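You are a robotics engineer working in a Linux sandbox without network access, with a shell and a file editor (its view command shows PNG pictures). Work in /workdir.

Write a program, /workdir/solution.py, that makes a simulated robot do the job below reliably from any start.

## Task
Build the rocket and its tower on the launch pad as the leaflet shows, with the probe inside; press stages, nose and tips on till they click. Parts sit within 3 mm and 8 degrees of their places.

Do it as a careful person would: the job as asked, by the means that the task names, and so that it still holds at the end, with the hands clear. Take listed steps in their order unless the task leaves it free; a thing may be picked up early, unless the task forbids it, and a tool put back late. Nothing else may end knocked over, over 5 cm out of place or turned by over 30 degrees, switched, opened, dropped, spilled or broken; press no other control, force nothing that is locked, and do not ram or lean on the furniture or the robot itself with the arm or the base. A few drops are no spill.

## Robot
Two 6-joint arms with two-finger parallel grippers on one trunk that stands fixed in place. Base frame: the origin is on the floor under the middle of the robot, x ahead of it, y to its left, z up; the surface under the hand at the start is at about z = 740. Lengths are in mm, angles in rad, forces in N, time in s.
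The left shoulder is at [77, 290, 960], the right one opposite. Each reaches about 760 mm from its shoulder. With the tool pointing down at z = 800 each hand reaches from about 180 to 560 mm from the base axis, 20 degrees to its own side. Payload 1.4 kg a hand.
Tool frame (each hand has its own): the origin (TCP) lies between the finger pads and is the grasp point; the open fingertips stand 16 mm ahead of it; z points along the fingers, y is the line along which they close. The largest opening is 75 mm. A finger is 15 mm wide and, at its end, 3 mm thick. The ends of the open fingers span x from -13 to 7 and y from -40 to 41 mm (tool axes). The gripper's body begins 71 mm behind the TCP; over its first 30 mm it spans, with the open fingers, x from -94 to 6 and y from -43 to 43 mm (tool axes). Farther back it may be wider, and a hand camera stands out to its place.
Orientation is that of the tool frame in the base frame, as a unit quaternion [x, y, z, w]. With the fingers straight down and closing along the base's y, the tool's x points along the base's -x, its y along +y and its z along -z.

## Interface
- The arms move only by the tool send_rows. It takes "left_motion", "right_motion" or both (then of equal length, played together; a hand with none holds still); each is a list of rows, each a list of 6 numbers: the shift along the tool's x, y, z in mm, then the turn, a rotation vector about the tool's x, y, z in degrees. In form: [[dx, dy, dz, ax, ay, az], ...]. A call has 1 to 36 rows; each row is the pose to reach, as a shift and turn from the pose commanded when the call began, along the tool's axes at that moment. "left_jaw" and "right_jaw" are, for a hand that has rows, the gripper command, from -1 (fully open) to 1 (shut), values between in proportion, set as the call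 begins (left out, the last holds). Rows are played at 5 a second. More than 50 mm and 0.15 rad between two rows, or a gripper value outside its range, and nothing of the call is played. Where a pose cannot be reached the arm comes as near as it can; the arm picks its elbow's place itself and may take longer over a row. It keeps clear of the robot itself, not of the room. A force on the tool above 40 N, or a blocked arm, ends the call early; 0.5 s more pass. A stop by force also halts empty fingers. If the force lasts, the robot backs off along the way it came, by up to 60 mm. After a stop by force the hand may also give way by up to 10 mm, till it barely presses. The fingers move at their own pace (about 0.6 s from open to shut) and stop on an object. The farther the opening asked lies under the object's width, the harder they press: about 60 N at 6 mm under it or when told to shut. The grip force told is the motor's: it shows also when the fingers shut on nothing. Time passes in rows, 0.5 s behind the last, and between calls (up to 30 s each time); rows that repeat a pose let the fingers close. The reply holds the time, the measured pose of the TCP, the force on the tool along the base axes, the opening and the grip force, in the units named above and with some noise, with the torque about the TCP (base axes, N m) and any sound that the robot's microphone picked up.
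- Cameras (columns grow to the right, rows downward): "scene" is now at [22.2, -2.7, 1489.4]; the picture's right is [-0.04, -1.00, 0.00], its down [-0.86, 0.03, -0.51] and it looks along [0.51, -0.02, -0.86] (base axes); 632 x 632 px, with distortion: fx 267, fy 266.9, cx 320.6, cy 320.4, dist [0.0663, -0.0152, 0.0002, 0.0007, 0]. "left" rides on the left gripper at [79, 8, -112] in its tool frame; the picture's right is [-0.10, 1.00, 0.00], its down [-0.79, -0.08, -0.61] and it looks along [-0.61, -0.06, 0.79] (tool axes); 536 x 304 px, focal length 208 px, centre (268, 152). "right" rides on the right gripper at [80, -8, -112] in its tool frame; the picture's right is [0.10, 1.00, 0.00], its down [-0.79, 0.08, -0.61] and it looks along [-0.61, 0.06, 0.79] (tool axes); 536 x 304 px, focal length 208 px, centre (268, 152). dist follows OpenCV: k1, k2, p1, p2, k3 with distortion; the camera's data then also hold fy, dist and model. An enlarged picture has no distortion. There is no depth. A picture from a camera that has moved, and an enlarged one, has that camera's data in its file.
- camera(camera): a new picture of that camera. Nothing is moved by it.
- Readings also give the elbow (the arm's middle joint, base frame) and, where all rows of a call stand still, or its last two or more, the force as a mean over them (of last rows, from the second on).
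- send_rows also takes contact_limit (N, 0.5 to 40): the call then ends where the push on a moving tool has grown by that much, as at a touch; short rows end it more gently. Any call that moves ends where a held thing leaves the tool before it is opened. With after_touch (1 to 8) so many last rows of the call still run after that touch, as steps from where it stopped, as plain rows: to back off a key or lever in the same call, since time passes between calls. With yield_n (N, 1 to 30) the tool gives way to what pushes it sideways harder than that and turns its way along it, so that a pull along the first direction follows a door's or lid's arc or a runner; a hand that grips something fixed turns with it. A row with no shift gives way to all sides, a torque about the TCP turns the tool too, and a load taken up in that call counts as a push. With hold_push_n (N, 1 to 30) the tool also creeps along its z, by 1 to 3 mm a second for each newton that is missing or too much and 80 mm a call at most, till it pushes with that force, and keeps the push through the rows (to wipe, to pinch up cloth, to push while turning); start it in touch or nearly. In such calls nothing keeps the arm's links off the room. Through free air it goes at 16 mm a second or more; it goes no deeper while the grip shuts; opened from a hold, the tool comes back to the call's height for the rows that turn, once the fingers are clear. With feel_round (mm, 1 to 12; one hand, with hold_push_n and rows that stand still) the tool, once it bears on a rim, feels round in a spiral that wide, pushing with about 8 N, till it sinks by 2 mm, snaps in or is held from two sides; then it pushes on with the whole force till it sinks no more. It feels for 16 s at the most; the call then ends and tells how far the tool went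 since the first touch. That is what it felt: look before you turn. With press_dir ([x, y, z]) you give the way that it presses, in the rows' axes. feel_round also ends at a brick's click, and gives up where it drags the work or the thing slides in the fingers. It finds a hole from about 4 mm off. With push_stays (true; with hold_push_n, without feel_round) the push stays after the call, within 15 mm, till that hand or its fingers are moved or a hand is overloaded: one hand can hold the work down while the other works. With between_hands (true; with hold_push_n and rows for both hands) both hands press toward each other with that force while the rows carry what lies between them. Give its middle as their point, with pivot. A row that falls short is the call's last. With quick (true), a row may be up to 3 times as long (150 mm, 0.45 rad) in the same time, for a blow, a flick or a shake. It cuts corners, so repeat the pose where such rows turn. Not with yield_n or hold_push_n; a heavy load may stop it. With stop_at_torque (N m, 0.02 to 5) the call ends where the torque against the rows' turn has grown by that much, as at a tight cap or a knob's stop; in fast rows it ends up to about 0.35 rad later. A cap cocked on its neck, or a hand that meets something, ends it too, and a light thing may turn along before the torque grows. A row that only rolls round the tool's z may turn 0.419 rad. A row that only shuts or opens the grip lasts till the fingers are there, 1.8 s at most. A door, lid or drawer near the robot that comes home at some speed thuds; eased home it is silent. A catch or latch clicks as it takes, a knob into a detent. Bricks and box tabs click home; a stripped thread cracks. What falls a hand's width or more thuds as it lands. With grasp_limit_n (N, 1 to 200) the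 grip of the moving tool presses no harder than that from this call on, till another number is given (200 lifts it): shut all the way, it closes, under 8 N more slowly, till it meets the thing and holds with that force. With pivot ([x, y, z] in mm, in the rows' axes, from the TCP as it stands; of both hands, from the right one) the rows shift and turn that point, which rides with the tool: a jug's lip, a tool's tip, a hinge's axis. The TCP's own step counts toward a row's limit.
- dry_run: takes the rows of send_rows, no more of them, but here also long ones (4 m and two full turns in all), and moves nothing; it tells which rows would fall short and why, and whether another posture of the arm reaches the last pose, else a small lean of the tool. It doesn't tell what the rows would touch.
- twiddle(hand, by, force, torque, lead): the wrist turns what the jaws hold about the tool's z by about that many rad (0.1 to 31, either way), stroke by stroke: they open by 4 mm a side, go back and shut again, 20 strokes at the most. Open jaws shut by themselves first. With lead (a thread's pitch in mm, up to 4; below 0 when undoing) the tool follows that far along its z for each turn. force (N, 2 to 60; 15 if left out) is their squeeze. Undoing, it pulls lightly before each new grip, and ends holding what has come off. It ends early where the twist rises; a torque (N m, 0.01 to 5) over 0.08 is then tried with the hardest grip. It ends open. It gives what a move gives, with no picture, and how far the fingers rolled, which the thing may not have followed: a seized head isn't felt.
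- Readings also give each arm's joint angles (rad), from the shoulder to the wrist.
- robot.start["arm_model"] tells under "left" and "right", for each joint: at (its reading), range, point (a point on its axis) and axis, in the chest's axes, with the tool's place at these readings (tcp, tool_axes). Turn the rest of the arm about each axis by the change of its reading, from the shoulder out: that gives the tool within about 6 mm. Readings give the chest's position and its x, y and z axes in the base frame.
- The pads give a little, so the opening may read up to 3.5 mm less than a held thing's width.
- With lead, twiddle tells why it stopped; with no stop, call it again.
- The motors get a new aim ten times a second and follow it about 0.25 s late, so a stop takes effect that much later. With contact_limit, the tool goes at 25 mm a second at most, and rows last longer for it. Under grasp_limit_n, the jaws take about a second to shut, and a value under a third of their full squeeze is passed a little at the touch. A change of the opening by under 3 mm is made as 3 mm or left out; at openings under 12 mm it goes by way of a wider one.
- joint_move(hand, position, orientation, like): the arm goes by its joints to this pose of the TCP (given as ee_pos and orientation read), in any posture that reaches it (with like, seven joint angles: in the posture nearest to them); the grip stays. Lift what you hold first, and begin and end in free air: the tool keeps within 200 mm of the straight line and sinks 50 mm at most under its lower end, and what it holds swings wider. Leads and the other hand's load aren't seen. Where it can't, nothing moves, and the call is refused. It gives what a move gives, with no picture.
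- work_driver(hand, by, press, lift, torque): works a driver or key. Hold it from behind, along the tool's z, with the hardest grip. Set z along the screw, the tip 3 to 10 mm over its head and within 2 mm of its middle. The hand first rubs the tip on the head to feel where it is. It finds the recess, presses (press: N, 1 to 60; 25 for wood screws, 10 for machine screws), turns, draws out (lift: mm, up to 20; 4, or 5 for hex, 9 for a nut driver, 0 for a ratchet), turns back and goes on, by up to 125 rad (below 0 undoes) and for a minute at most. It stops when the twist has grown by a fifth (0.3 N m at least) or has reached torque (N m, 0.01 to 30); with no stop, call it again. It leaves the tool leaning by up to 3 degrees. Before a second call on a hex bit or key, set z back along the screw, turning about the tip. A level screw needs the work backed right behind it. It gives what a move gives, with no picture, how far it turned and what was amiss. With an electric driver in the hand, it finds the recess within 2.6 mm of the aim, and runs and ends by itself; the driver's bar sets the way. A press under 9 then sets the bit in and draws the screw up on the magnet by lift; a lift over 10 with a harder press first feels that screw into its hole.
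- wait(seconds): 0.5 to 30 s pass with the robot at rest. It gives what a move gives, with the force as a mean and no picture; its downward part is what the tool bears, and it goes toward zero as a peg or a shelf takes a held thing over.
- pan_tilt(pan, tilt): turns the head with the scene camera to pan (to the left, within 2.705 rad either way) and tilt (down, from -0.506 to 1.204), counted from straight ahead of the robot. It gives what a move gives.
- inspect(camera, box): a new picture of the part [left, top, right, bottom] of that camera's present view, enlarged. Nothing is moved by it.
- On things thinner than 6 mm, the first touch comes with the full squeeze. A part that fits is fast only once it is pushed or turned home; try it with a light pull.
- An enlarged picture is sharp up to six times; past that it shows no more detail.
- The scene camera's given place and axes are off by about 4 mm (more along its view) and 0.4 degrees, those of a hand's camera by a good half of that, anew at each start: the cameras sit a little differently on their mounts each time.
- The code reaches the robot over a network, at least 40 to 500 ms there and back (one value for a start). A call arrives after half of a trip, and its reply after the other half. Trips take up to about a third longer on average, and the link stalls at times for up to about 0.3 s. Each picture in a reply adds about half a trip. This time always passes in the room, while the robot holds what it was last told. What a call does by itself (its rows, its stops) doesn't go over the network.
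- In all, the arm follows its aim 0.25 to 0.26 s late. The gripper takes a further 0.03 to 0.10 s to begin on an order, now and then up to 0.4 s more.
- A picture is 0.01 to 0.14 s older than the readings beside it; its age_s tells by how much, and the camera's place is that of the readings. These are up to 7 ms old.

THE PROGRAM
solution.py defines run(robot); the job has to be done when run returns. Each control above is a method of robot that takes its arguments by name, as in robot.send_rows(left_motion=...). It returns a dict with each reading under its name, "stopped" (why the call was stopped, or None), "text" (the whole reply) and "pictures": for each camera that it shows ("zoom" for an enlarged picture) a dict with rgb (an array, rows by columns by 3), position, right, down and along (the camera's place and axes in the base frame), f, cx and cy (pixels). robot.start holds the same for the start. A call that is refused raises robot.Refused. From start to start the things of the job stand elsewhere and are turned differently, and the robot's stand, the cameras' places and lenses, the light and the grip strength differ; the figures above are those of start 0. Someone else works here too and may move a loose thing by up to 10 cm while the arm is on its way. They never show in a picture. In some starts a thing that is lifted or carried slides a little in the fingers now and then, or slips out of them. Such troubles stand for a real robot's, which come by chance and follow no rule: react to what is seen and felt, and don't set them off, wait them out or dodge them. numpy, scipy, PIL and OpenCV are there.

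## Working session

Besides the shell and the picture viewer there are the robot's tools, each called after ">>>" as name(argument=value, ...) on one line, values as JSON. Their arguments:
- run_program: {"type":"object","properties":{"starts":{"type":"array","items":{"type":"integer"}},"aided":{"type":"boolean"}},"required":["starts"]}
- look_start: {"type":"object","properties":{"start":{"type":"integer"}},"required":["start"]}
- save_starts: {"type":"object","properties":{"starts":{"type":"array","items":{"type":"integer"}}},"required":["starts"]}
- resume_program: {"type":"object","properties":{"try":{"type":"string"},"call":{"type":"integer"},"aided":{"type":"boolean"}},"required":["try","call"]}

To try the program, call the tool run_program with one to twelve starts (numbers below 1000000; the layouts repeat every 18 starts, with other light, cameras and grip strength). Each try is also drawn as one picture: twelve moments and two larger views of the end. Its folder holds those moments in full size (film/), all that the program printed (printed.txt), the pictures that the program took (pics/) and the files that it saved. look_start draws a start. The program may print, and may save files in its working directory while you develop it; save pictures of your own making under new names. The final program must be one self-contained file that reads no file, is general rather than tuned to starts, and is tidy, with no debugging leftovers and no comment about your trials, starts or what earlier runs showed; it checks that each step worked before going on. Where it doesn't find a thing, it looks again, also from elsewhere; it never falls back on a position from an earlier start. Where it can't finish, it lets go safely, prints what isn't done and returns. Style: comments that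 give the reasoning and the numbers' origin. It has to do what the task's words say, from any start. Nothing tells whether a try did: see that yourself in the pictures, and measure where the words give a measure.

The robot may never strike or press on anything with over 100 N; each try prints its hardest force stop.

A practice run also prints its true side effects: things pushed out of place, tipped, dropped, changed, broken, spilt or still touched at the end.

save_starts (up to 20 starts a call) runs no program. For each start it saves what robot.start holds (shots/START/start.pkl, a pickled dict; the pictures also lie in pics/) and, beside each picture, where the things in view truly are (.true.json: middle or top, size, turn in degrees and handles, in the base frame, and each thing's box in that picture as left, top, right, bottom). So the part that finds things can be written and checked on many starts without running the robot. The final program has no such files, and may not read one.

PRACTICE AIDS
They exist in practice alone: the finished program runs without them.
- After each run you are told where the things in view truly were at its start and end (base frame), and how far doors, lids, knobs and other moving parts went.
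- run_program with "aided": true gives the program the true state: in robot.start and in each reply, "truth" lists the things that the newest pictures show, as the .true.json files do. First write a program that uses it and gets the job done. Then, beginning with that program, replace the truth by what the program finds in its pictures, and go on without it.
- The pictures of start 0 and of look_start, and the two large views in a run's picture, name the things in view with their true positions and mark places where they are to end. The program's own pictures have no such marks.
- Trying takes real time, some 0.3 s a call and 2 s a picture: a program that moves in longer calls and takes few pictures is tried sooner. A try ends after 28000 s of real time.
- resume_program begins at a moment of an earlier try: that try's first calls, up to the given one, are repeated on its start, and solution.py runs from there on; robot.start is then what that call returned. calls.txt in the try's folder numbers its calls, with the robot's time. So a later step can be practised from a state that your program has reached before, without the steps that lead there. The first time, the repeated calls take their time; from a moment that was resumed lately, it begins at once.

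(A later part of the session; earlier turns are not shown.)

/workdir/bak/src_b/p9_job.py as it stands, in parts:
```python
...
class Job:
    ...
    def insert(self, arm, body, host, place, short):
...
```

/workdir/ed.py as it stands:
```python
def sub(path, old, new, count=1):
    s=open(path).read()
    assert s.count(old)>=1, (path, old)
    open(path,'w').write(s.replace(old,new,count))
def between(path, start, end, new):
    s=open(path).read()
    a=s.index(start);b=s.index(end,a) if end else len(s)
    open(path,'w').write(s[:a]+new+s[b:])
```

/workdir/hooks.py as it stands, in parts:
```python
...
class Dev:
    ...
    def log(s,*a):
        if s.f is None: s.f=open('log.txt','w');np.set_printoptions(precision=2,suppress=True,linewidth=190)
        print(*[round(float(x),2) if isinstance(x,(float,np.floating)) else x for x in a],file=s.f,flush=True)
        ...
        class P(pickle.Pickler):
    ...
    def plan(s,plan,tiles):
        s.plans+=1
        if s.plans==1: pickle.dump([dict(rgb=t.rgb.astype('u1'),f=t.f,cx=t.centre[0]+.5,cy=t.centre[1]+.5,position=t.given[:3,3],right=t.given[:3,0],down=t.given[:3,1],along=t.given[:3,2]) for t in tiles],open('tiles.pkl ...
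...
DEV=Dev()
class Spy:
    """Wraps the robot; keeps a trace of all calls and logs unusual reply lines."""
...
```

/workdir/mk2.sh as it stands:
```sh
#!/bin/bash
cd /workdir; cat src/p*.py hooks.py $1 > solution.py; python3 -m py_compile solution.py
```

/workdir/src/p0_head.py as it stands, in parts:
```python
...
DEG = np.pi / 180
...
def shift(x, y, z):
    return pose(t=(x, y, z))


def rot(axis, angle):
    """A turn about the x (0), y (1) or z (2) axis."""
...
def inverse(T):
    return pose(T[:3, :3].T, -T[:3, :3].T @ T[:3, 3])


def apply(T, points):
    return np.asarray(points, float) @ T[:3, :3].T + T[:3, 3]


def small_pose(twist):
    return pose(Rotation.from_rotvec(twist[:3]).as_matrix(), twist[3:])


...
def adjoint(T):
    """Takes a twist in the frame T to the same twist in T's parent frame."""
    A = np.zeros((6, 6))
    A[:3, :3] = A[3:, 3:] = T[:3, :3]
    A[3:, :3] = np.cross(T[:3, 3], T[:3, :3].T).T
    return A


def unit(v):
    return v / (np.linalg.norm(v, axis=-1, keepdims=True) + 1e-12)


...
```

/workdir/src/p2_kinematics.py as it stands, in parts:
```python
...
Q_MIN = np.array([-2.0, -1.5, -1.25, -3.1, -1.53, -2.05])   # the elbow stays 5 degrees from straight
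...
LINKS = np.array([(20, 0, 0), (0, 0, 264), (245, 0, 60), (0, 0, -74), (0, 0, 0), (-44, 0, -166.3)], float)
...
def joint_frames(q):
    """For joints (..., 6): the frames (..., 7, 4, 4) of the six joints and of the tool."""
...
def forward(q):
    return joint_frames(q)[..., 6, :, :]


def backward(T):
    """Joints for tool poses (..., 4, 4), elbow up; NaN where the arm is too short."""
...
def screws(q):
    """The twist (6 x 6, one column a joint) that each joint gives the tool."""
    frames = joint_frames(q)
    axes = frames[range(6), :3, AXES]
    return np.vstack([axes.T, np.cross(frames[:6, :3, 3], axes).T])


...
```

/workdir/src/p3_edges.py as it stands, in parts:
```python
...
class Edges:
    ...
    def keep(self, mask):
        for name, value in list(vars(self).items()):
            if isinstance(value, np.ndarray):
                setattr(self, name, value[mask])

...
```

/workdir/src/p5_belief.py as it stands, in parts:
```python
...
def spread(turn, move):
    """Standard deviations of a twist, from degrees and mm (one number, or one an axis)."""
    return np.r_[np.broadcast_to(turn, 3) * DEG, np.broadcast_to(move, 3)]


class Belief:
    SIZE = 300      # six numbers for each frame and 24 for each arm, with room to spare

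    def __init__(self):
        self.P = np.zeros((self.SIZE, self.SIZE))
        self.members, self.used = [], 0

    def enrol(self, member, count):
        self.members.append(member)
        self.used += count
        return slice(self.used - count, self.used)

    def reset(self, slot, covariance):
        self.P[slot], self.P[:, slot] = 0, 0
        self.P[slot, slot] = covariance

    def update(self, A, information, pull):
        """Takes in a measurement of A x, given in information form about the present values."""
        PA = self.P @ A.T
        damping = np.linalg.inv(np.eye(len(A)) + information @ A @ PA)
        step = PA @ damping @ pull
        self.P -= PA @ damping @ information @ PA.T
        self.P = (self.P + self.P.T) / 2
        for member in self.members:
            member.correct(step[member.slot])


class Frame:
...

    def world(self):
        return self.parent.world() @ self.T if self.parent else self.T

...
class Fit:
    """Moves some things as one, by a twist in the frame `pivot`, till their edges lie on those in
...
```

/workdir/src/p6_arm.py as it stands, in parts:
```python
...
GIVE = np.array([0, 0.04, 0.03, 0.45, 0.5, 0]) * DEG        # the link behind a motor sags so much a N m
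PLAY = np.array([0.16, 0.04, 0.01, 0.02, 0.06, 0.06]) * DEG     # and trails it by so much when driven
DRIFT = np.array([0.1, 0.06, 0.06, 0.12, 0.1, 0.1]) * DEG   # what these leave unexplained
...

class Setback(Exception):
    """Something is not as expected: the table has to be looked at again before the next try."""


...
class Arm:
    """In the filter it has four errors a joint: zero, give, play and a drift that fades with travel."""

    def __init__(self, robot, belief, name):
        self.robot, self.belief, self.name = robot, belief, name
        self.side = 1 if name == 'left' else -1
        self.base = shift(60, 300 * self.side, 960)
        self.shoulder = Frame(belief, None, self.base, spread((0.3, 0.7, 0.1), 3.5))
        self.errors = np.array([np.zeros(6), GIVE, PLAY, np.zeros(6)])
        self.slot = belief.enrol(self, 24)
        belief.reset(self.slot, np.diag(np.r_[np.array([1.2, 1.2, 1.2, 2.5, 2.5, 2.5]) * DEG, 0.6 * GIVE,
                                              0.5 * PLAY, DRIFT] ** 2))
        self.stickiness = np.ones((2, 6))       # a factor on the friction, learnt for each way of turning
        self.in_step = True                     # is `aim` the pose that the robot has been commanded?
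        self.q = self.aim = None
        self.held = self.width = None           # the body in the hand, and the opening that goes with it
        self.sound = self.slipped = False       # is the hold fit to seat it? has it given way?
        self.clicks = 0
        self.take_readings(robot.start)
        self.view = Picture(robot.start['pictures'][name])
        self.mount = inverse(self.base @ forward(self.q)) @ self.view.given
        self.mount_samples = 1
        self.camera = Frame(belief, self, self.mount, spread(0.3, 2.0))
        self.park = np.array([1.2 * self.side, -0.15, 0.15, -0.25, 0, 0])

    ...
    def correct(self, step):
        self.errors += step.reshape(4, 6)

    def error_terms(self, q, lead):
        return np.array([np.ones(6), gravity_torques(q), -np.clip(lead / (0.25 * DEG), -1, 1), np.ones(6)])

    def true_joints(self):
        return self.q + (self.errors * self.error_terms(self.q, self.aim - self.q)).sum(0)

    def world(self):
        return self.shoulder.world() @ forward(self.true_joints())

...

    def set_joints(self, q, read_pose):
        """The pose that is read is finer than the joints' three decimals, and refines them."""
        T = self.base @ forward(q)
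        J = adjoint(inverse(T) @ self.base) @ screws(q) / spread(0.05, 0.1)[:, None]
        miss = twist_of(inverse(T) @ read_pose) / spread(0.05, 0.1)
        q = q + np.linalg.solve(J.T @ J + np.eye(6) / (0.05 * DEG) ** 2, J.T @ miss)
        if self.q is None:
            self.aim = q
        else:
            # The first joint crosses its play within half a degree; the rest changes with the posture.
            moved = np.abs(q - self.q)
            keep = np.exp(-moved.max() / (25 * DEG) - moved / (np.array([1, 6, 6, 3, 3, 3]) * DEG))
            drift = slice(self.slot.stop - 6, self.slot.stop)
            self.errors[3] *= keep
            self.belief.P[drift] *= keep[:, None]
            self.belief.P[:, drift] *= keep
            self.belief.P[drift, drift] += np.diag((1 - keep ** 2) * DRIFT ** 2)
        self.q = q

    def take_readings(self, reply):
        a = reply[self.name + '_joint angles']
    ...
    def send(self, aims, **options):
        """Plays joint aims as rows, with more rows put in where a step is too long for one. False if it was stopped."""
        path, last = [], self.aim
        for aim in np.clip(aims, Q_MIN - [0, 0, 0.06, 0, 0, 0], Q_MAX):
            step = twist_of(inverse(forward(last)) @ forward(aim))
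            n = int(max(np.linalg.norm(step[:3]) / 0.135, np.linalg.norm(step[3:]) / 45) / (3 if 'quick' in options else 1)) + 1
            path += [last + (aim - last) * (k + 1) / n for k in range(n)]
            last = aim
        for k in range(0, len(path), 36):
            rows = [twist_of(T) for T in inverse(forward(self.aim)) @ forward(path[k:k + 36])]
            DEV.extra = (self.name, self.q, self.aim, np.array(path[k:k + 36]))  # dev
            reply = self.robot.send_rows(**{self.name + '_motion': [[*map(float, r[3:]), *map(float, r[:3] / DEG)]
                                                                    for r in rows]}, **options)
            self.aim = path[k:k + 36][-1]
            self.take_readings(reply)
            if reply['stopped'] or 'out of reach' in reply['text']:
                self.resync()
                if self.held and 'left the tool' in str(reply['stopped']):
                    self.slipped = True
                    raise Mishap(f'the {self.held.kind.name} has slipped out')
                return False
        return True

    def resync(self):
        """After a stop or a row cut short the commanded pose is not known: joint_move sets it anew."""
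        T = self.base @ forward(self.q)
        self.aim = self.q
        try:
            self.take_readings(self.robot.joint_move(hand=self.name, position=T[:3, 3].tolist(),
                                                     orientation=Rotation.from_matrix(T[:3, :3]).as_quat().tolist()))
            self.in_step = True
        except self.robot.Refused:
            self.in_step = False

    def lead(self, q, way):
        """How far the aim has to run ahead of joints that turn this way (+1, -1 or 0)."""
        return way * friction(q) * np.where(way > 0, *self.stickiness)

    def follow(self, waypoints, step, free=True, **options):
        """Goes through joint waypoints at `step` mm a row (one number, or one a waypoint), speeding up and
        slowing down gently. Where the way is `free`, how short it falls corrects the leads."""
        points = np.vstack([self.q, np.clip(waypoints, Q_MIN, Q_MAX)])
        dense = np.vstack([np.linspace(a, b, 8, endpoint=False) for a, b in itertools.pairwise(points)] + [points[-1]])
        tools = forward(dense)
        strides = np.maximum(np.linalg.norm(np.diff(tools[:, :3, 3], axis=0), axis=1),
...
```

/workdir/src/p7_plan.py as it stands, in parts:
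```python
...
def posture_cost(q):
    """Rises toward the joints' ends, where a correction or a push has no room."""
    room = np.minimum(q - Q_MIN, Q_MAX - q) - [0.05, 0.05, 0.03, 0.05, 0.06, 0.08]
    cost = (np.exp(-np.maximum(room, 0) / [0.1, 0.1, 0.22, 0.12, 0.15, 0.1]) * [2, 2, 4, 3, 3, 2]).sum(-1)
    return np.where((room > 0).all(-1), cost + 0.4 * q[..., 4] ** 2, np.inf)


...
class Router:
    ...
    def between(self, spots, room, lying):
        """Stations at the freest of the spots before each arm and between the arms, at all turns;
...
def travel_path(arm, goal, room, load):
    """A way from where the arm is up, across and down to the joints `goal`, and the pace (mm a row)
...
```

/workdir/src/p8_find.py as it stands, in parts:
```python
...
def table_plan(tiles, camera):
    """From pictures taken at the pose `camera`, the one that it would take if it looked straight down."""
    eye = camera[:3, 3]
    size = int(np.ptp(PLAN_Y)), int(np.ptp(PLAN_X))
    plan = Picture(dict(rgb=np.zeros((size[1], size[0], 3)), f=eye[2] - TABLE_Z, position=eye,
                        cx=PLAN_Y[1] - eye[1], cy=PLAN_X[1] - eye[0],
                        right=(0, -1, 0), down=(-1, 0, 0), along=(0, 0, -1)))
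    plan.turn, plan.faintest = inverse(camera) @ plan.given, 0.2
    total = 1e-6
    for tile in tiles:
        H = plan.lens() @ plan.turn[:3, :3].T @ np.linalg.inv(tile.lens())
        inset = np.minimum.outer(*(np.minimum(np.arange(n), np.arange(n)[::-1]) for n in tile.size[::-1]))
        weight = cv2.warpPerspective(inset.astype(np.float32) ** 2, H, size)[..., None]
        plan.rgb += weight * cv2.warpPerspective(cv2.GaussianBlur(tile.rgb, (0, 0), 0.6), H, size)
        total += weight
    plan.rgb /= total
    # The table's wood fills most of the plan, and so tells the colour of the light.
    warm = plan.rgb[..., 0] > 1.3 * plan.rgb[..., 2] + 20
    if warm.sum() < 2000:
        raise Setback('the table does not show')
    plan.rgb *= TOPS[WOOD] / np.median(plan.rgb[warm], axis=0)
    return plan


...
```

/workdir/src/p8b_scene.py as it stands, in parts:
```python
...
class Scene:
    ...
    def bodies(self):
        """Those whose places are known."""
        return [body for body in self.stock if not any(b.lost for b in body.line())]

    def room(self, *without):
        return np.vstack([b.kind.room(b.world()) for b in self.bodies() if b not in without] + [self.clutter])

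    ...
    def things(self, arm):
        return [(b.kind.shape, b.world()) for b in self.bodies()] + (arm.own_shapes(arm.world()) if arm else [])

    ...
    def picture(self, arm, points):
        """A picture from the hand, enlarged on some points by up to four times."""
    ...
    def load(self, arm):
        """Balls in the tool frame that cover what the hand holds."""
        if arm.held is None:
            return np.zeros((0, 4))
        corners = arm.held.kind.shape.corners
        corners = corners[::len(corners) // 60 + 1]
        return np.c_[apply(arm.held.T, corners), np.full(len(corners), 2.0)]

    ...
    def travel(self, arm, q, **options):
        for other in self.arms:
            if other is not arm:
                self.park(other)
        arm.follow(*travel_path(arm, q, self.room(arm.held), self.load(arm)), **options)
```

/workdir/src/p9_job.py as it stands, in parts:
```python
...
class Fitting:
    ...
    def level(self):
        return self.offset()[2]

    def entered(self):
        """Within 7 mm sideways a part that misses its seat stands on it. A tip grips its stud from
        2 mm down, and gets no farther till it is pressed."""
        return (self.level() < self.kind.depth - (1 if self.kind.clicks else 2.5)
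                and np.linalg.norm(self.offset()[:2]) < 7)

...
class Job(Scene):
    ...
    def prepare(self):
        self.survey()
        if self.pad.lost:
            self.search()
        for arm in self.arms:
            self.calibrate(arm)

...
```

```bash
cd /workdir && cat > tmp/e.py <<'E'
import sys;sys.path.insert(0,'/workdir')
from ed import *
sub('src/p8_find.py',"plan.turn, plan.faintest = inverse(camera) @ plan.given, 0.2","plan.turn, plan.faintest, plan.any_colour = inverse(camera) @ plan.given, 0.2, False")
between('src/p6_arm.py','    def resync(self):','    def lead(','''    def resync(self):
        """Sets the commanded pose anew, by joint_move: after a stop it is not known, and rows, which are
        all relative, let it stray by a millimetre in some hundred calls. An elbow that has come
        too near to straight is bent again by drawing the hand in."""
        q = self.q
        if q[2] < Q_MIN[2]:
            q = backward(shift(*-3 * unit(joint_frames(q)[3, :3, 3])) @ forward(q))
        T = self.base @ forward(q)
        like = [-self.side * q[0], q[1], 0, q[2] + np.pi / 2, q[3] + np.pi / 2, self.side * q[4] + np.pi / 2, self.side * q[5]]
        try:
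            reply = self.robot.joint_move(hand=self.name, position=T[:3, 3].tolist(), like=[*map(float, like)],
                                          orientation=Rotation.from_matrix(T[:3, :3]).as_quat().tolist())
        except self.robot.Refused as refusal:  # dev
            DEV.log('    !! refused', refusal)  # dev
            return  # dev
        except self.robot.Refused:
            return
        self.aim, self.in_step, self.calls = q, True, 0
        self.take_readings(reply)

''')
sub('src/p6_arm.py',"""                self.resync()
                if self.held and""","""                self.aim, self.in_step = self.q, False
                self.resync()
                if self.held and""")
sub('src/p6_arm.py',"""            self.aim = path[k:k + 36][-1]
""","""            self.aim, self.calls = path[k:k + 36][-1], self.calls + 1
""")
sub('src/p6_arm.py',"""        self.in_step = True                     # is `aim` the pose that the robot has been commanded?
""","""        self.in_step, self.calls = True, 0      # is `aim` the commanded pose? for how many calls has it been?
""")
sub('src/p6_arm.py',"""            self.resync()
            raise Setback(f'the {self.name} arm did not get""","""            self.in_step = False
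            self.resync()
            raise Setback(f'the {self.name} arm did not get""")
sub('src/p8b_scene.py',"""        arm.follow(*travel_path(arm, q, self.room(arm.held), self.load(arm)), **options)
""","""        arm.follow(*travel_path(arm, q, self.room(arm.held), self.load(arm)), **options)
        if arm.calls > 15:
            arm.resync()
""")
sub('src/p7_plan.py',"""    return np.where((room > 0).all(-1), cost + 0.4 * q[..., 4] ** 2, np.inf)""",
"""    # The elbow's last 15 degrees add only 5 mm of reach, and there a millimetre swings it by degrees.
    cost += 12 * np.exp(-np.maximum(room[..., 2], 0) / 0.08) + 0.4 * q[..., 4] ** 2
    return np.where((room > 0).all(-1), cost, np.inf)""")
sub('src/p9_job.py',"""        return (self.level() < self.kind.depth - (1 if self.kind.clicks else 2.5)
""","""        return (self.level() < (self.kind.depth - 1 if self.kind.clicks else 0.7 * self.kind.depth)
""")
E
python3 tmp/e.py
cat > tmp/body_x.py <<'E'
def run(robot):
    job=Job(Spy(robot));job.prepare();arm=job.arms[0]
    def probe(tag):
        for k in range(2):
            p=arm.picture();cam=arm.camera.world();bs=job.bodies()
            f=Fit(p,cam,job.things(arm),list(range(len(bs))),cam,np.diag(spread(1.5,6)**2),job.rng)
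            true=cam@inverse(small_pose(f.twist))
            DEV.log(tag,'q',arm.q/DEG,f.count,'%.2f'%f.share,'true-est',Rotation.from_matrix(true[:3,:3]@cam[:3,:3].T).as_rotvec()/DEG,(true-cam)[:3,3])
    for q in ([-20,55,-40,-20,-58,-48],[-20,62,-55,-20,-58,-48],[-20,66,-65,-20,-58,-48],[-20,66,-65,-20,0,-48],[-20,66,-65,-20,-58,0],[-20,69,-65,-37,-58,-48],[-20,55,-40,-48,-58,-48],[-40,55,-40,-30,40,48]):
        try:
            job.travel(arm,np.array(q)*DEG);probe('a');arm.resync();probe('b')
        except Setback as s: DEV.log(s)
    DEV.log(arm.errors/DEG,arm.shoulder.T,arm.camera.T-arm.mount)
E
./mk2.sh tmp/body_x.py
```

```text
(no output)
```

>>> run_program(starts=[5], aided=true)

```text
start 5: the program ran to its end; ended at 124 s after 76 calls; force stops 0; side effects: none; picture: runs/027_start5/film.png
truly, at the start (base frame, mm): rocket tail middle [683.0, -109.0, 774.0], turned 178.0 degrees; rocket fin middle [381.0, -34.0, 766.0], turned 0.0 degrees; rocket fin middle [381.0, -70.0, 766.0], turned 0.0 degrees; rocket fin middle [381.0, -106.0, 766.0], turned 0.0 degrees; rocket fin middle [381.0, -142.0, 766.0], turned 0.0 degrees; space probe middle [452.0, 137.0, 755.0], turned -102.0 degrees; side booster middle [430.0, -370.0, 777.0], turned -134.0 degrees; side booster middle [411.0, -434.0, 777.0], turned 132.0 degrees; side booster middle [647.0, -247.0, 777.0], turned -112.0 degrees; launch tower middle [631.0, 95.0, 817.0], turned -73.0 degrees; tower arm middle [495.0, -320.0, 746.0], turned -7.0 degrees; lower tank middle [568.0, 262.0, 767.0], turned 72.0 degrees; tapered collar middle [555.0, 60.0, 755.0], turned 1.0 degrees; upper tank middle [458.0, 57.0, 759.0], turned 10.0 degrees; nose cone middle [398.0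, 223.0, 758.0], turned -156.0 degrees; booster tip middle [409.0, -253.0, 754.0], turned -68.0 degrees
truly, at the end (base frame, mm): rocket tail middle [683.0, -109.0, 774.0], turned 178.0 degrees; rocket fin middle [381.0, -34.0, 766.0], turned 0.0 degrees; rocket fin middle [381.0, -70.0, 766.0], turned 0.0 degrees; rocket fin middle [381.0, -106.0, 766.0], turned 0.0 degrees; rocket fin middle [381.0, -142.0, 766.0], turned 0.0 degrees; space probe middle [452.0, 137.0, 755.0], turned -102.0 degrees; side booster middle [430.0, -370.0, 777.0], turned -134.0 degrees; side booster middle [411.0, -434.0, 777.0], turned 132.0 degrees; side booster middle [698.0, -396.0, 777.0], turned -3.0 degrees; side booster middle [647.0, -247.0, 777.0], turned -112.0 degrees; launch tower middle [631.0, 95.0, 817.0], turned -73.0 degrees; tower arm middle [495.0, -320.0, 746.0], turned -7.0 degrees; lower tank middle [568.0, 262.0, 767.0], turned 72.0 degrees; tapered collar middle [555.0, 60.0, 755.0], turned 1.0 degrees; upper tank middle [458.0, 57.0, 759.0], turned 10.0 degrees; booster tip middle [409.0, -253.0, 754.0], turned -68.0 degrees
```

```bash
cd /workdir && grep -v "found\|travel\|  pic" runs/027_start5/log.txt | cut -c1-200
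```

```text
a q [-20.19  54.79 -39.79 -21.01 -57.42 -47.58] 1005 0.88 true-est [-0.29 -0.61  0.22] [-3.44  3.09 -2.34]
a q [-20.18  54.79 -39.79 -21.01 -57.43 -47.58] 1017 0.88 true-est [-0.26 -0.64  0.16] [-3.64  3.24 -2.18]
b q [-20.17  54.93 -40.06 -20.92 -57.4  -47.53] 1004 0.89 true-est [-0.23 -0.63  0.21] [-3.96  3.27 -2.  ]
b q [-20.17  54.94 -40.06 -20.92 -57.4  -47.53] 1000 0.89 true-est [-0.2  -0.61  0.26] [-4.2   3.1  -1.82]
a q [-19.94  61.71 -55.8  -20.11 -57.89 -48.31] 764 0.90 true-est [-0.08 -0.48 -0.  ] [-5.49  3.37 -1.73]
a q [-19.94  61.73 -55.76 -20.07 -57.89 -48.31] 768 0.89 true-est [-0.09 -0.54 -0.03] [-5.37  3.48 -1.72]
b q [-20.01  62.02 -56.33 -19.86 -57.89 -48.31] 771 0.90 true-est [-0.03 -0.51 -0.05] [-5.86  3.48 -1.19]
b q [-20.01  62.03 -56.34 -19.86 -57.89 -48.31] 771 0.90 true-est [-0.07 -0.56 -0.04] [-6.04  3.57 -1.54]
a q [-20.    66.15 -63.64 -21.31 -57.98 -47.98] 703 0.90 true-est [-0.07 -0.65 -0.23] [-7.93  5.35 -1.41]
a q [-19.99  66.15 -63.63 -21.29 -57.99 -47.99] 728 0.89 true-est [ 0.05 -0.44 -0.25] [-8.8   5.58 -2.48]
b q [-20.05  66.6  -64.25 -20.82 -57.99 -48.04] 690 0.90 true-est [-0.04 -0.61 -0.21] [-9.73  5.47 -1.68]
b q [-20.05  66.62 -64.24 -20.81 -58.   -48.03] 774 0.90 true-est [ 0.28 -0.16 -0.26] [-9.37  4.99 -1.31]
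a q [-20.24  65.25 -63.76 -21.01  -0.05 -48.09] 1097 0.91 true-est [-0.74 -1.2   0.15] [-10.67   7.93  -0.21]
a q [-20.25  64.97 -64.09 -21.29  -0.07 -48.12] 1106 0.90 true-est [-0.42 -0.3   0.18] [-11.47   8.61  -3.4 ]
b q [-20.25  65.37 -64.42 -20.82  -0.12 -48.07] 1092 0.90 true-est [-0.42 -0.42  0.13] [-12.29   9.    -3.86]
b q [-20.25  65.37 -64.42 -20.82  -0.11 -48.08] 1100 0.92 true-est [-0.41 -0.34  0.1 ] [-11.76   9.32  -3.52]
a q [-19.97  67.31 -66.44 -18.58 -56.81  -0.29] 787 0.77 true-est [-0.73 -2.1  -0.19] [-7.4  5.7  3.5]
a q [-19.96  66.91 -66.79 -18.84 -56.86  -0.33] 899 0.88 true-est [-0.62 -1.67  0.1 ] [-12.9    7.4   -2.56]
b q [-19.92  67.72 -66.75 -18.09 -56.83  -0.27] 886 0.87 true-est [-0.85 -2.38  0.15] [-14.06   8.56  -0.93]
b q [-19.9   67.28 -67.23 -18.51 -56.85  -0.29] 939 0.89 true-est [-0.28 -0.92  0.14] [-14.98   8.33  -4.26]
a q [-20.01  70.17 -65.3  -36.66 -57.92 -46.97] 501 0.79 true-est [ 0.08 -0.38 -0.74] [-9.05  4.87 -1.64]
a q [-20.02  70.06 -65.36 -36.67 -57.93 -46.98] 503 0.80 true-est [ 0.18 -0.14 -0.64] [-9.75  5.1  -2.48]
b q [-19.99  70.29 -65.58 -36.48 -57.88 -46.96] 499 0.80 true-est [-0.04 -0.48 -0.62] [-9.28  6.6  -2.17]
b q [-19.98  70.31 -65.6  -36.51 -57.87 -46.92] 506 0.79 true-est [-0.04 -0.45 -0.68] [-9.16  6.03 -2.29]
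a q [-20.17  53.78 -37.97 -48.28 -57.96 -47.88] 378 0.21 true-est [ 0.66 -0.22 -0.5 ] [-0.92  1.94 -1.35]
a q [-20.15  53.78 -38.   -48.3  -57.96 -47.88] 685 0.33 true-est [ 4.54  2.81 -3.14] [-10.48   5.16 -11.4 ]
b q [-20.09  53.54 -36.32 -48.53 -57.98 -47.94] 465 0.85 true-est [ 0.5   0.71 -0.36] [-6.24  4.64 -5.4 ]
b q [-20.08  53.43 -36.51 -48.65 -57.98 -47.94] 385 0.87 true-est [ 0.21 -0.14 -0.29] [-3.25  2.72 -1.03]
a q [-40.14  55.03 -39.34 -30.44  39.35  47.58] 853 0.91 true-est [-0.33 -0.83  0.28] [-4.86  6.15 -3.4 ]
a q [-40.14  55.05 -39.37 -30.45  39.38  47.58] 853 0.92 true-est [-0.34 -0.76  0.27] [-4.85  6.19 -3.29]
b q [-40.11  55.05 -39.39 -30.39  39.33  47.57] 856 0.91 true-est [-0.32 -0.81  0.3 ] [-4.6   5.91 -3.52]
b q [-40.11  55.07 -39.42 -30.39  39.36  47.57] 855 0.90 true-est [-0.37 -0.81  0.24] [-4.86  6.22 -3.4 ]
[[-0.05 -0.85 -0.31 -3.38 -1.27  1.41]
 [ 0.    0.04  0.03  0.44  0.5   0.  ]
 [ 0.16  0.04  0.01  0.02  0.06  0.06]
 [-0.   -0.   -0.   -0.    0.   -0.  ]] [[  1.     0.     0.    54.37]
 [ -0.     1.     0.   300.87]
 [ -0.    -0.     1.   957.42]
 [  0.     0.     0.     1.  ]] [[-0.   -0.    0.    0.98]
 [-0.   -0.    0.   -3.06]
 [-0.    0.    0.    0.31]
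 [ 0.    0.    0.    0.  ]]
```

```bash
cd /workdir && cat > tmp/body_x.py <<'E'
def run(robot):
    job=Job(Spy(robot));job.prepare();arm=job.arms[0]
    def probe(tag):
        p=arm.picture();cam=arm.camera.world();bs=job.bodies()
        f=Fit(p,cam,job.things(arm),list(range(len(bs))),cam,np.diag(spread(1.0,6)**2),job.rng)
        true=cam@inverse(small_pose(f.twist));R=rot(2,-arm.q[0])[:3,:3]
        DEV.log(tag,'q',arm.q[1:4]/DEG,'aim',arm.aim[1:4]/DEG,'%.2f'%f.share,'true-est',R@Rotation.from_matrix(true[:3,:3]@cam[:3,:3].T).as_rotvec()/DEG,R@(true-cam)[:3,3],'read r %.1f'%np.linalg.norm(joint_frames(arm.q)[3,:3,3]-joint_frames(arm.q)[1,:3,3]),'elbow',np.array(DEV.last['left_elbow'])-apply(arm.base,joint_frames(arm.q)[2,:3,3]))
    def Q(e): return np.array([-35,62-(e+56)/2,e,-26-(e+56)/2,0,0])*DEG
    job.travel(arm,Q(0))
    for e in (0,-20,-40,-50,-56,-60,-64,-68,-64,-56,-40,-20):
        try:
            arm.follow([Q(e)],15.);probe('a')
            if e in(-64,-68):
                arm.take_readings(job.robot.wait(seconds=4));probe('w')
                arm.take_readings(job.robot.wait(seconds=10));probe('w')
        except Setback as s: DEV.log(s)
E
./mk2.sh tmp/body_x.py
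```

```text
(no output)
```

>>> run_program(starts=[5,2], aided=true)

```text
start 5: the program ran to its end; ended at 146 s after 64 calls; force stops 0; side effects: none; picture: runs/028_start5/film.png
truly, at the start (base frame, mm): rocket tail middle [683.0, -109.0, 774.0], turned 178.0 degrees; rocket fin middle [381.0, -34.0, 766.0], turned 0.0 degrees; rocket fin middle [381.0, -70.0, 766.0], turned 0.0 degrees; rocket fin middle [381.0, -106.0, 766.0], turned 0.0 degrees; rocket fin middle [381.0, -142.0, 766.0], turned 0.0 degrees; space probe middle [452.0, 137.0, 755.0], turned -102.0 degrees; side booster middle [430.0, -370.0, 777.0], turned -134.0 degrees; side booster middle [411.0, -434.0, 777.0], turned 132.0 degrees; side booster middle [647.0, -247.0, 777.0], turned -112.0 degrees; launch tower middle [631.0, 95.0, 817.0], turned -73.0 degrees; tower arm middle [495.0, -320.0, 746.0], turned -7.0 degrees; lower tank middle [568.0, 262.0, 767.0], turned 72.0 degrees; tapered collar middle [555.0, 60.0, 755.0], turned 1.0 degrees; upper tank middle [458.0, 57.0, 759.0], turned 10.0 degrees; nose cone middle [398.0, 223.0, 758.0], turned -156.0 degrees; booster tip middle [409.0, -253.0, 754.0], turned -68.0 degrees
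truly, at the end (base frame, mm): rocket tail middle [683.0, -109.0, 774.0], turned 178.0 degrees; rocket fin middle [381.0, -34.0, 766.0], turned 0.0 degrees; rocket fin middle [381.0, -70.0, 766.0], turned 0.0 degrees; rocket fin middle [381.0, -106.0, 766.0], turned 0.0 degrees; rocket fin middle [381.0, -142.0, 766.0], turned 0.0 degrees; space probe middle [452.0, 137.0, 755.0], turned -102.0 degrees; side booster middle [430.0, -370.0, 777.0], turned -134.0 degrees; side booster middle [411.0, -434.0, 777.0], turned 132.0 degrees; side booster middle [698.0, -396.0, 777.0], turned -3.0 degrees; side booster middle [647.0, -247.0, 777.0], turned -112.0 degrees; launch tower middle [631.0, 95.0, 817.0], turned -73.0 degrees; tower arm middle [495.0, -320.0, 746.0], turned -7.0 degrees; lower tank middle [568.0, 262.0, 767.0], turned 72.0 degrees; tapered collar middle [555.0, 60.0, 755.0], turned 1.0 degrees; upper tank middle [458.0, 57.0, 759.0], turned 10.0 degrees; nose cone middle [398.0, 223.0, 758.0], turned -156.0 degrees

start 2: the program ran to its end; ended at 157 s after 66 calls; force stops 0; side effects: none; picture: runs/028_start2/film.png
truly, at the start (base frame, mm): rocket tail middle [414.0, 274.0, 774.0], turned -117.0 degrees; rocket fin middle [388.0, 50.0, 766.0], turned 5.0 degrees; rocket fin middle [391.0, 14.0, 766.0], turned 5.0 degrees; rocket fin middle [395.0, -22.0, 766.0], turned 5.0 degrees; rocket fin middle [398.0, -58.0, 766.0], turned 5.0 degrees; space probe middle [571.0, 379.0, 755.0], turned -130.0 degrees; side booster middle [442.0, 187.0, 777.0], turned -172.0 degrees; side booster middle [478.0, -358.0, 777.0], turned -128.0 degrees; side booster middle [629.0, -155.0, 777.0], turned 139.0 degrees; side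 booster middle [439.0, -185.0, 777.0], turned 38.0 degrees; launch tower middle [604.0, 164.0, 817.0], turned -110.0 degrees; tower arm middle [514.0, -181.0, 746.0], turned -143.0 degrees; lower tank middle [579.0, 248.0, 767.0], turned 119.0 degrees; tapered collar middle [372.0, 355.0, 755.0], turned 100.0 degrees; upper tank middle [373.0, 174.0, 759.0], turned 162.0 degrees; nose cone middle [629.0, 362.0, 758.0], turned -114.0 degrees
truly, at the end (base frame, mm): rocket tail middle [414.0, 274.0, 774.0], turned -117.0 degrees; rocket fin middle [388.0, 50.0, 766.0], turned 5.0 degrees; rocket fin middle [391.0, 14.0, 766.0], turned 5.0 degrees; rocket fin middle [395.0, -22.0, 766.0], turned 5.0 degrees; rocket fin middle [398.0, -58.0, 766.0], turned 5.0 degrees; side booster middle [442.0, 187.0, 777.0], turned -172.0 degrees; side booster middle [478.0, -358.0, 777.0], turned -128.0 degrees; side booster middle [629.0, -155.0, 777.0], turned 139.0 degrees; side booster middle [439.0, -185.0, 777.0], turned 38.0 degrees; launch tower middle [604.0, 164.0, 817.0], turned -110.0 degrees; tower arm middle [514.0, -181.0, 746.0], turned -143.0 degrees; lower tank middle [579.0, 248.0, 767.0], turned 119.0 degrees; upper tank middle [373.0, 174.0, 759.0], turned 162.0 degrees; booster tip middle [388.0, -177.0, 754.0], turned 104.0 degrees; booster tip middle [594.0, -285.0, 754.0], turned -124.0 degrees; booster tip middle [413.0, -395.0, 754.0], turned -109.0 degrees
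```

```bash
cd /workdir && grep -hv "found\|travel\|  pic" runs/028_start5/log.txt runs/028_start2/log.txt | cut -c1-200
```

```text
a q [ 34.07   0.34 -53.89] aim [ 34.   0. -54.] 0.86 true-est [ 0.05 -0.57  0.1 ] [-5.15  1.18 -1.85] read r 405.3 elbow [0.26 0.12 0.32]
a q [ 44.07 -19.78 -44.23] aim [ 44. -20. -44.] 0.88 true-est [ 0.05 -0.54  0.15] [-4.72  1.39 -2.47] read r 454.9 elbow [0.56 0.18 0.23]
a q [ 53.64 -39.07 -34.67] aim [ 54. -40. -34.] 0.87 true-est [ 0.02 -0.37  0.13] [-5.83  1.66 -2.55] read r 489.3 elbow [0.63 0.5  0.49]
a q [ 58.46 -49.29 -29.61] aim [ 59. -50. -29.] 0.88 true-est [ 0.05 -0.4   0.11] [-7.1   1.79 -3.1 ] read r 502.0 elbow [ 0.41 -0.32  0.  ]
a q [ 61.59 -56.09 -26.43] aim [ 62. -56. -26.] 0.90 true-est [ 0.07 -0.43  0.12] [-8.59  1.66 -4.03] read r 508.3 elbow [-0.65 -0.26  0.51]
a q [ 63.77 -60.76 -24.34] aim [ 64. -60. -24.] 0.88 true-est [ 0.01 -0.35  0.09] [-8.83  1.7  -4.28] read r 511.5 elbow [-0.46  0.2   0.41]
a q [ 66.78 -64.43 -21.86] aim [ 66. -64. -22.] 0.87 true-est [ 0.15 -0.44  0.11] [-12.11   1.76  -4.92] read r 513.5 elbow [-0.21 -0.35 -0.19]
w q [ 67.33 -65.32 -21.15] aim [ 66. -64. -22.] 0.88 true-est [ 0.16 -0.41  0.06] [-13.14   1.86  -5.43] read r 513.9 elbow [0.2  0.19 0.14]
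w q [ 67.23 -65.13 -21.19] aim [ 66. -64. -22.] 0.88 true-est [ 0.11 -0.38  0.03] [-13.35   1.74  -5.35] read r 513.8 elbow [ 0.2  -0.11 -0.28]
a q [ 69.35 -68.62 -19.28] aim [ 68. -68. -20.] 0.88 true-est [ 0.06 -0.84  0.14] [-13.52   1.62  -3.08] read r 515.1 elbow [-0.54 -0.4  -0.12]
w q [ 69.3  -68.31 -19.32] aim [ 68. -68. -20.] 0.86 true-est [ 0.12 -0.28  0.14] [-15.87   1.61  -5.87] read r 515.0 elbow [-0.47 -0.43 -0.31]
w q [ 69.2  -68.2  -19.35] aim [ 68. -68. -20.] 0.88 true-est [ 0.16 -0.33  0.14] [-16.31   1.56  -6.09] read r 515.0 elbow [-0.21 -0.49  0.26]
a q [ 64.83 -60.97 -23.75] aim [ 66. -64. -22.] 0.86 true-est [0.09 1.49 0.12] [-18.15   1.9  -10.95] read r 511.7 elbow [-0.08  0.38 -0.27]
w q [ 65.22 -61.77 -23.37] aim [ 66. -64. -22.] 0.88 true-est [ 0.07 -0.28  0.15] [-12.67   1.51  -4.92] read r 512.1 elbow [ 0.09 -0.21  0.24]
w q [ 65.22 -61.92 -23.35] aim [ 66. -64. -22.] 0.88 true-est [ 0.1  -0.43  0.17] [-12.56   1.55  -5.43] read r 512.2 elbow [ 0.04 -0.27  0.26]
a q [ 60.66 -53.12 -27.4 ] aim [ 62. -56. -26.] 0.86 true-est [0.07 1.76 0.18] [-15.69   2.84 -12.14] read r 505.8 elbow [ 0.59  0.13 -0.26]
a q [ 54.1  -38.78 -34.  ] aim [ 54. -40. -34.] 0.84 true-est [0.06 0.49 0.14] [-8.29  1.07 -5.26] read r 488.9 elbow [-0.02 -0.37 -0.59]
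a q [ 44.74 -20.37 -43.31] aim [ 44. -20. -44.] 0.86 true-est [ 0.07 -0.47  0.16] [-4.09  1.77 -1.6 ] read r 456.1 elbow [-0.64  0.36  0.68]
a q [ 33.81   0.37 -54.36] aim [ 34.   0. -54.] 0.88 true-est [-0.06  0.1  -0.13] [0.93 0.06 1.2 ] read r 405.2 elbow [ 0.01  0.5  -0.35]
a q [ 44.27 -20.11 -43.83] aim [ 44. -20. -44.] 0.88 true-est [-0.17 -0.06  0.  ] [0.84 0.52 0.96] read r 455.6 elbow [-0.05 -0.53  0.15]
a q [ 54.59 -40.55 -33.48] aim [ 54. -40. -34.] 0.96 true-est [-0.02 -0.01 -0.02] [ 0.81 -0.64  1.06] read r 491.4 elbow [0.12 0.41 0.14]
a q [ 59.24 -50.16 -29.1 ] aim [ 59. -50. -29.] 0.96 true-est [-0.04  0.02  0.  ] [ 0.22 -0.38  1.32] read r 502.9 elbow [ 0.11 -0.1   0.17]
a q [ 61.79 -54.35 -26.72] aim [ 62. -56. -26.] 0.95 true-est [-0.06  0.1  -0.17] [-0.01 -1.59  0.72] read r 506.9 elbow [-0.52  0.3   0.2 ]
a q [ 64.48 -59.7  -23.74] aim [ 64. -60. -24.] 0.95 true-est [-0.1   0.03 -0.  ] [-0.6  -0.68  1.23] read r 510.9 elbow [-0.29  0.43  0.24]
a q [ 65.23 -63.   -22.51] aim [ 66. -64. -22.] 0.95 true-est [-0.07  0.14  0.02] [-0.68 -0.61  0.9 ] read r 512.8 elbow [0.51 0.09 0.4 ]
w q [ 65.21 -62.91 -22.52] aim [ 66. -64. -22.] 0.96 true-est [-0.05  0.17 -0.  ] [-0.52 -0.61  0.98] read r 512.8 elbow [0.58 0.11 0.3 ]
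w q [ 65.18 -62.76 -22.55] aim [ 66. -64. -22.] 0.95 true-est [-0.07  0.06 -0.04] [-0.9  -0.49  0.49] read r 512.7 elbow [-0.21  0.18  0.29]
a q [ 69.12 -69.6  -19.32] aim [ 68. -68. -20.] 0.94 true-est [-0.06  0.05 -0.07] [-2.07 -1.71  0.81] read r 515.4 elbow [ 0.21  0.09 -0.1 ]
w q [ 69.1  -69.61 -19.31] aim [ 68. -68. -20.] 0.94 true-est [ 0.01  0.07 -0.03] [-2.   -2.1   1.02] read r 515.4 elbow [ 0.2   0.04 -0.17]
w q [ 69.07 -69.61 -19.29] aim [ 68. -68. -20.] 0.92 true-est [-0.09 -0.06 -0.07] [-2.24 -1.59  0.29] read r 515.4 elbow [ 0.18 -0.09 -0.31]
a q [ 66.43 -66.71 -20.97] aim [ 66. -64. -22.] 0.94 true-est [-0.11 -0.02 -0.02] [-1.24 -0.42  1.52] read r 514.5 elbow [-0.47  0.55 -0.66]
w q [ 66.57 -66.93 -20.86] aim [ 66. -64. -22.] 0.96 true-est [-0.1   0.03  0.02] [-1.11 -0.58  1.61] read r 514.5 elbow [ 0.46 -0.35 -0.09]
w q [ 66.61 -66.93 -20.84] aim [ 66. -64. -22.] 0.94 true-est [-0.13 -0.14  0.02] [-1.83 -0.31  1.35] read r 514.5 elbow [ 0.48 -0.2   0.09]
a q [ 62.25 -56.82 -25.33] aim [ 62. -56. -26.] 0.95 true-est [-0.06  0.04 -0.09] [-0.13 -1.36  1.58] read r 508.8 elbow [-0.3  -0.14  0.09]
a q [ 53.49 -39.51 -34.17] aim [ 54. -40. -34.] 0.95 true-est [ 0.02  0.14 -0.06] [ 0.36 -0.38  1.09] read r 490.0 elbow [ 0.1   0.39 -0.08]
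a q [ 43.65 -19.11 -44.44] aim [ 44. -20. -44.] 0.91 true-est [ 0.02  0.02 -0.08] [ 0.83 -1.35  0.07] read r 453.4 elbow [ 0.03 -0.34 -0.04]
```

```bash
cd /workdir && cat > tmp/e.py <<'E'
import sys;sys.path.insert(0,'/workdir')
from ed import *
A='src/p6_arm.py'
sub(A,'''class Setback(Exception):''','''def shortfall(q):
    """As the elbow nears straight, the hand truly stays behind its reading, toward the shoulder. This gives
    the way (..., 3) and the share of that, which falls to a third with each 11 degrees of bend."""
    places = joint_frames(q)[..., :3, 3]
    bend = np.abs(q[..., 2:3] + np.arctan2(LINKS[2, 0], LINKS[2, 2]))
    return unit(places[..., 1, :] - places[..., 3, :]) * np.exp(-bend / (11 * DEG))


class Setback(Exception):''')
sub(A,'''    """In the filter it has four errors a joint: zero, give, play and a drift that fades with travel."""''',
'''    """In the filter it has its shortfall, and four errors a joint: zero, give, play and a drift that fades with travel."""''')
sub(A,'''        self.slot = belief.enrol(self, 24)
        belief.reset(self.slot, np.diag(np.r_[np.array([1.2, 1.2, 1.2, 2.5, 2.5, 2.5]) * DEG, 0.6 * GIVE,
                                              0.5 * PLAY, DRIFT] ** 2))''','''        self.short = 8.0
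        self.slot = belief.enrol(self, 25)
        belief.reset(self.slot, np.diag(np.r_[10, np.array([1.2, 1.2, 1.2, 2.5, 2.5, 2.5]) * DEG, 0.6 * GIVE,
                                              0.5 * PLAY, DRIFT] ** 2))''')
sub(A,'''        self.errors += step.reshape(4, 6)''','''        self.short += step[0]
        self.errors += step[1:].reshape(4, 6)''')
between(A,'    def world(self):','    def set_joints(','''    def root(self):
        return self.shoulder.world() @ shift(*self.short * shortfall(self.q))

    def world(self):
        return self.root() @ forward(self.true_joints())

    def world_screws(self):
        return adjoint(self.root()) @ screws(self.true_joints())

    def jacobian(self):
        J = self.shoulder.jacobian()
        J[:, self.slot] = np.c_[np.r_[0, 0, 0, shortfall(self.q)],
                                np.tile(self.world_screws(), 4) * self.error_terms(self.q, self.aim - self.q).ravel()]
        return J

    def joints_for(self, T):
        """The readings at which the tool truly has the poses T; NaN where it cannot."""
        T = inverse(self.shoulder.world()) @ T
        T[..., :3, 3] -= max(self.short, 0) * shortfall(backward(T))
        q = backward(T)
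        if q.ndim == 1 and np.isfinite(q).all():
            return q - (self.errors * self.error_terms(q, 0 * q)).sum(0)
        return q - self.errors[0]

''')
sub(A,'''            self.belief.P[drift, drift] += np.diag((1 - keep ** 2) * DRIFT ** 2)
''','''            self.belief.P[drift, drift] += np.diag((1 - keep ** 2) * DRIFT ** 2)
            short = self.slot.start
            self.belief.P[short, short] += (1 - keep[2]) * max(6 ** 2 - self.belief.P[short, short], 0)
''')
sub('src/p5_belief.py',"and 24 for each arm","and 25 for each arm")
sub('src/p7_plan.py',"""    # The elbow's last 15 degrees add only 5 mm of reach, and there a millimetre swings it by degrees.
    cost += 12 * np.exp(-np.maximum(room[..., 2], 0) / 0.08) + 0.4 * q[..., 4] ** 2""",
"""    # The elbow's last 20 degrees add only 8 mm of reach, and there the readings are least true.
    cost += 12 * np.exp(-np.maximum(room[..., 2], 0) / 0.11) + 0.4 * q[..., 4] ** 2""")
sub('src/p8b_scene.py',"""        if arm.calls > 15:
            arm.resync()
""","""        if arm.calls > 15:
            arm.resync()
        if arm.q[2] < -50 * DEG:
            arm.take_readings(self.robot.wait(seconds=3))     # a stretched arm is slow to come to rest
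""")
E
python3 tmp/e.py; grep -n "calibration(" src/*.py *.py | head -3; grep -n "def unit" -A3 src/p0_head.py; (OMP_NUM_THREADS=1 timeout 570 python3 t39.py 0 1 2 3 4 5 6 7 8 > tmp/p1.txt 2>&1 &  OMP_NUM_THREADS=1 timeout 570 python3 t39.py 9 10 11 12 13 14 15 16 17 > tmp/p2.txt 2>&1; wait); cat tmp/p1.txt tmp/p2.txt
```

```text
solution.py:972:    def calibration(self, q):
63:def unit(v):
64-    return v / (np.linalg.norm(v, axis=-1, keepdims=True) + 1e-12)
65-
66-
0 24s 0:boosr 7R45>45@469,-240; 0:towem 13R45>45@389,179; 4:finn 8R15>15@329,-500; 17:nosee 26L17>163@336,112; 17:nosee 9R-15>90
1 25s 1:finn 8L0>0@329,19; 4:finn 9R0>0@329,19; 17:nosee 19L53>53@362,-253; 17:nosee 8R-22>83
2 19s 2:finn 11R45>45 s18; 3:finn 8L15>15@429,119; 4:finn 7L23>23@429,119; 17:nosee 13L-15>90; 19:towem 14R30>30@409,179
3 24s 4:finn 7L23>23@369,59; 17:nosee 13L-24>90; 19:towem 9R38>37(wrong)
4 17s 4:boosr 7R23>23@389,-380; 4:finn 9R0>0@269,-560; 17:nosee 9L-15>90
5 30s 4:finn 7L23>23@349,99; 12:tipp 15R-26>83; 13:lowek 7L45>45; 17:nosee 14R-25>90; 19:towem 11R38>38(wrong)
6 28s 4:finn 8L15>15@469,359; 17:nosee 19R51>51@356,-125; 17:nosee 10R-24>90; 19:towem 10R23>23@349,-100
7 23s 17:nosee 15L52>-52
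8 18s 4:finn 8L8>7@389,119; 17:nosee 17L30>-180@269,-248; 17:nosee 8R-22>82
9 14s 3:finn 8L45>45 s18; 4:finn 8L15>15@349,479; 17:nosee 9L-22>83
10 17s 17:nosee 9L-24>90; 19:towem 9R23>23@329,-100
11 30s 1:finn 5R45>45 s18; 2:finn 9R23>23@429,0; 3:finn 9L23>23@349,119; 4:finn 7R23>23@429,0; 17:nosee 16L38>38@395,403; 17:nosee 9L-15>90; 19:towem 26R38>38@349,99*; 19:towem 11L38>38(wrong)
12 15s 4:finn 7R15>15@449,-260; 17:nosee 10L-24>90; 19:towem 9R30>30@329,139
13 30s 2:finn 9R23>23@349,-100; 3:finn 10L15>15@349,99; 4:finn 7L23>23@349,99; 17:nosee 19L47>178@422,-163; 17:nosee 10R-24>90; 19:towem 17R30>30@349,-60; 19:towem 9L53>52
14 19s 4:finn 7L15>15@369,219; 17:nosee 10L-14>90; 19:towem 9R30>30@349,-120
15 20s 2:finn 9R45>45 s18; 3:finn 8L22>23@349,139; 4:finn 7R15>15@349,39; 12:tipp 11R53>53; 17:nosee 16L24>156@469,385; 17:nosee 10L-24>90
16 22s 4:finn 8L7>7@469,339; 17:nosee 9L-14>90; 19:towem 8R30>30(wrong)
17 24s 0:nosee 21L45>45@329,-160; 2:finn 14L-15>-15; 3:finn 9L23>23@349,79; 4:finn 7L23>23@349,79; 17:nosee 9R-15>90; 19:towem 15R23>23@389,-120; 19:towem 8L53>53
```

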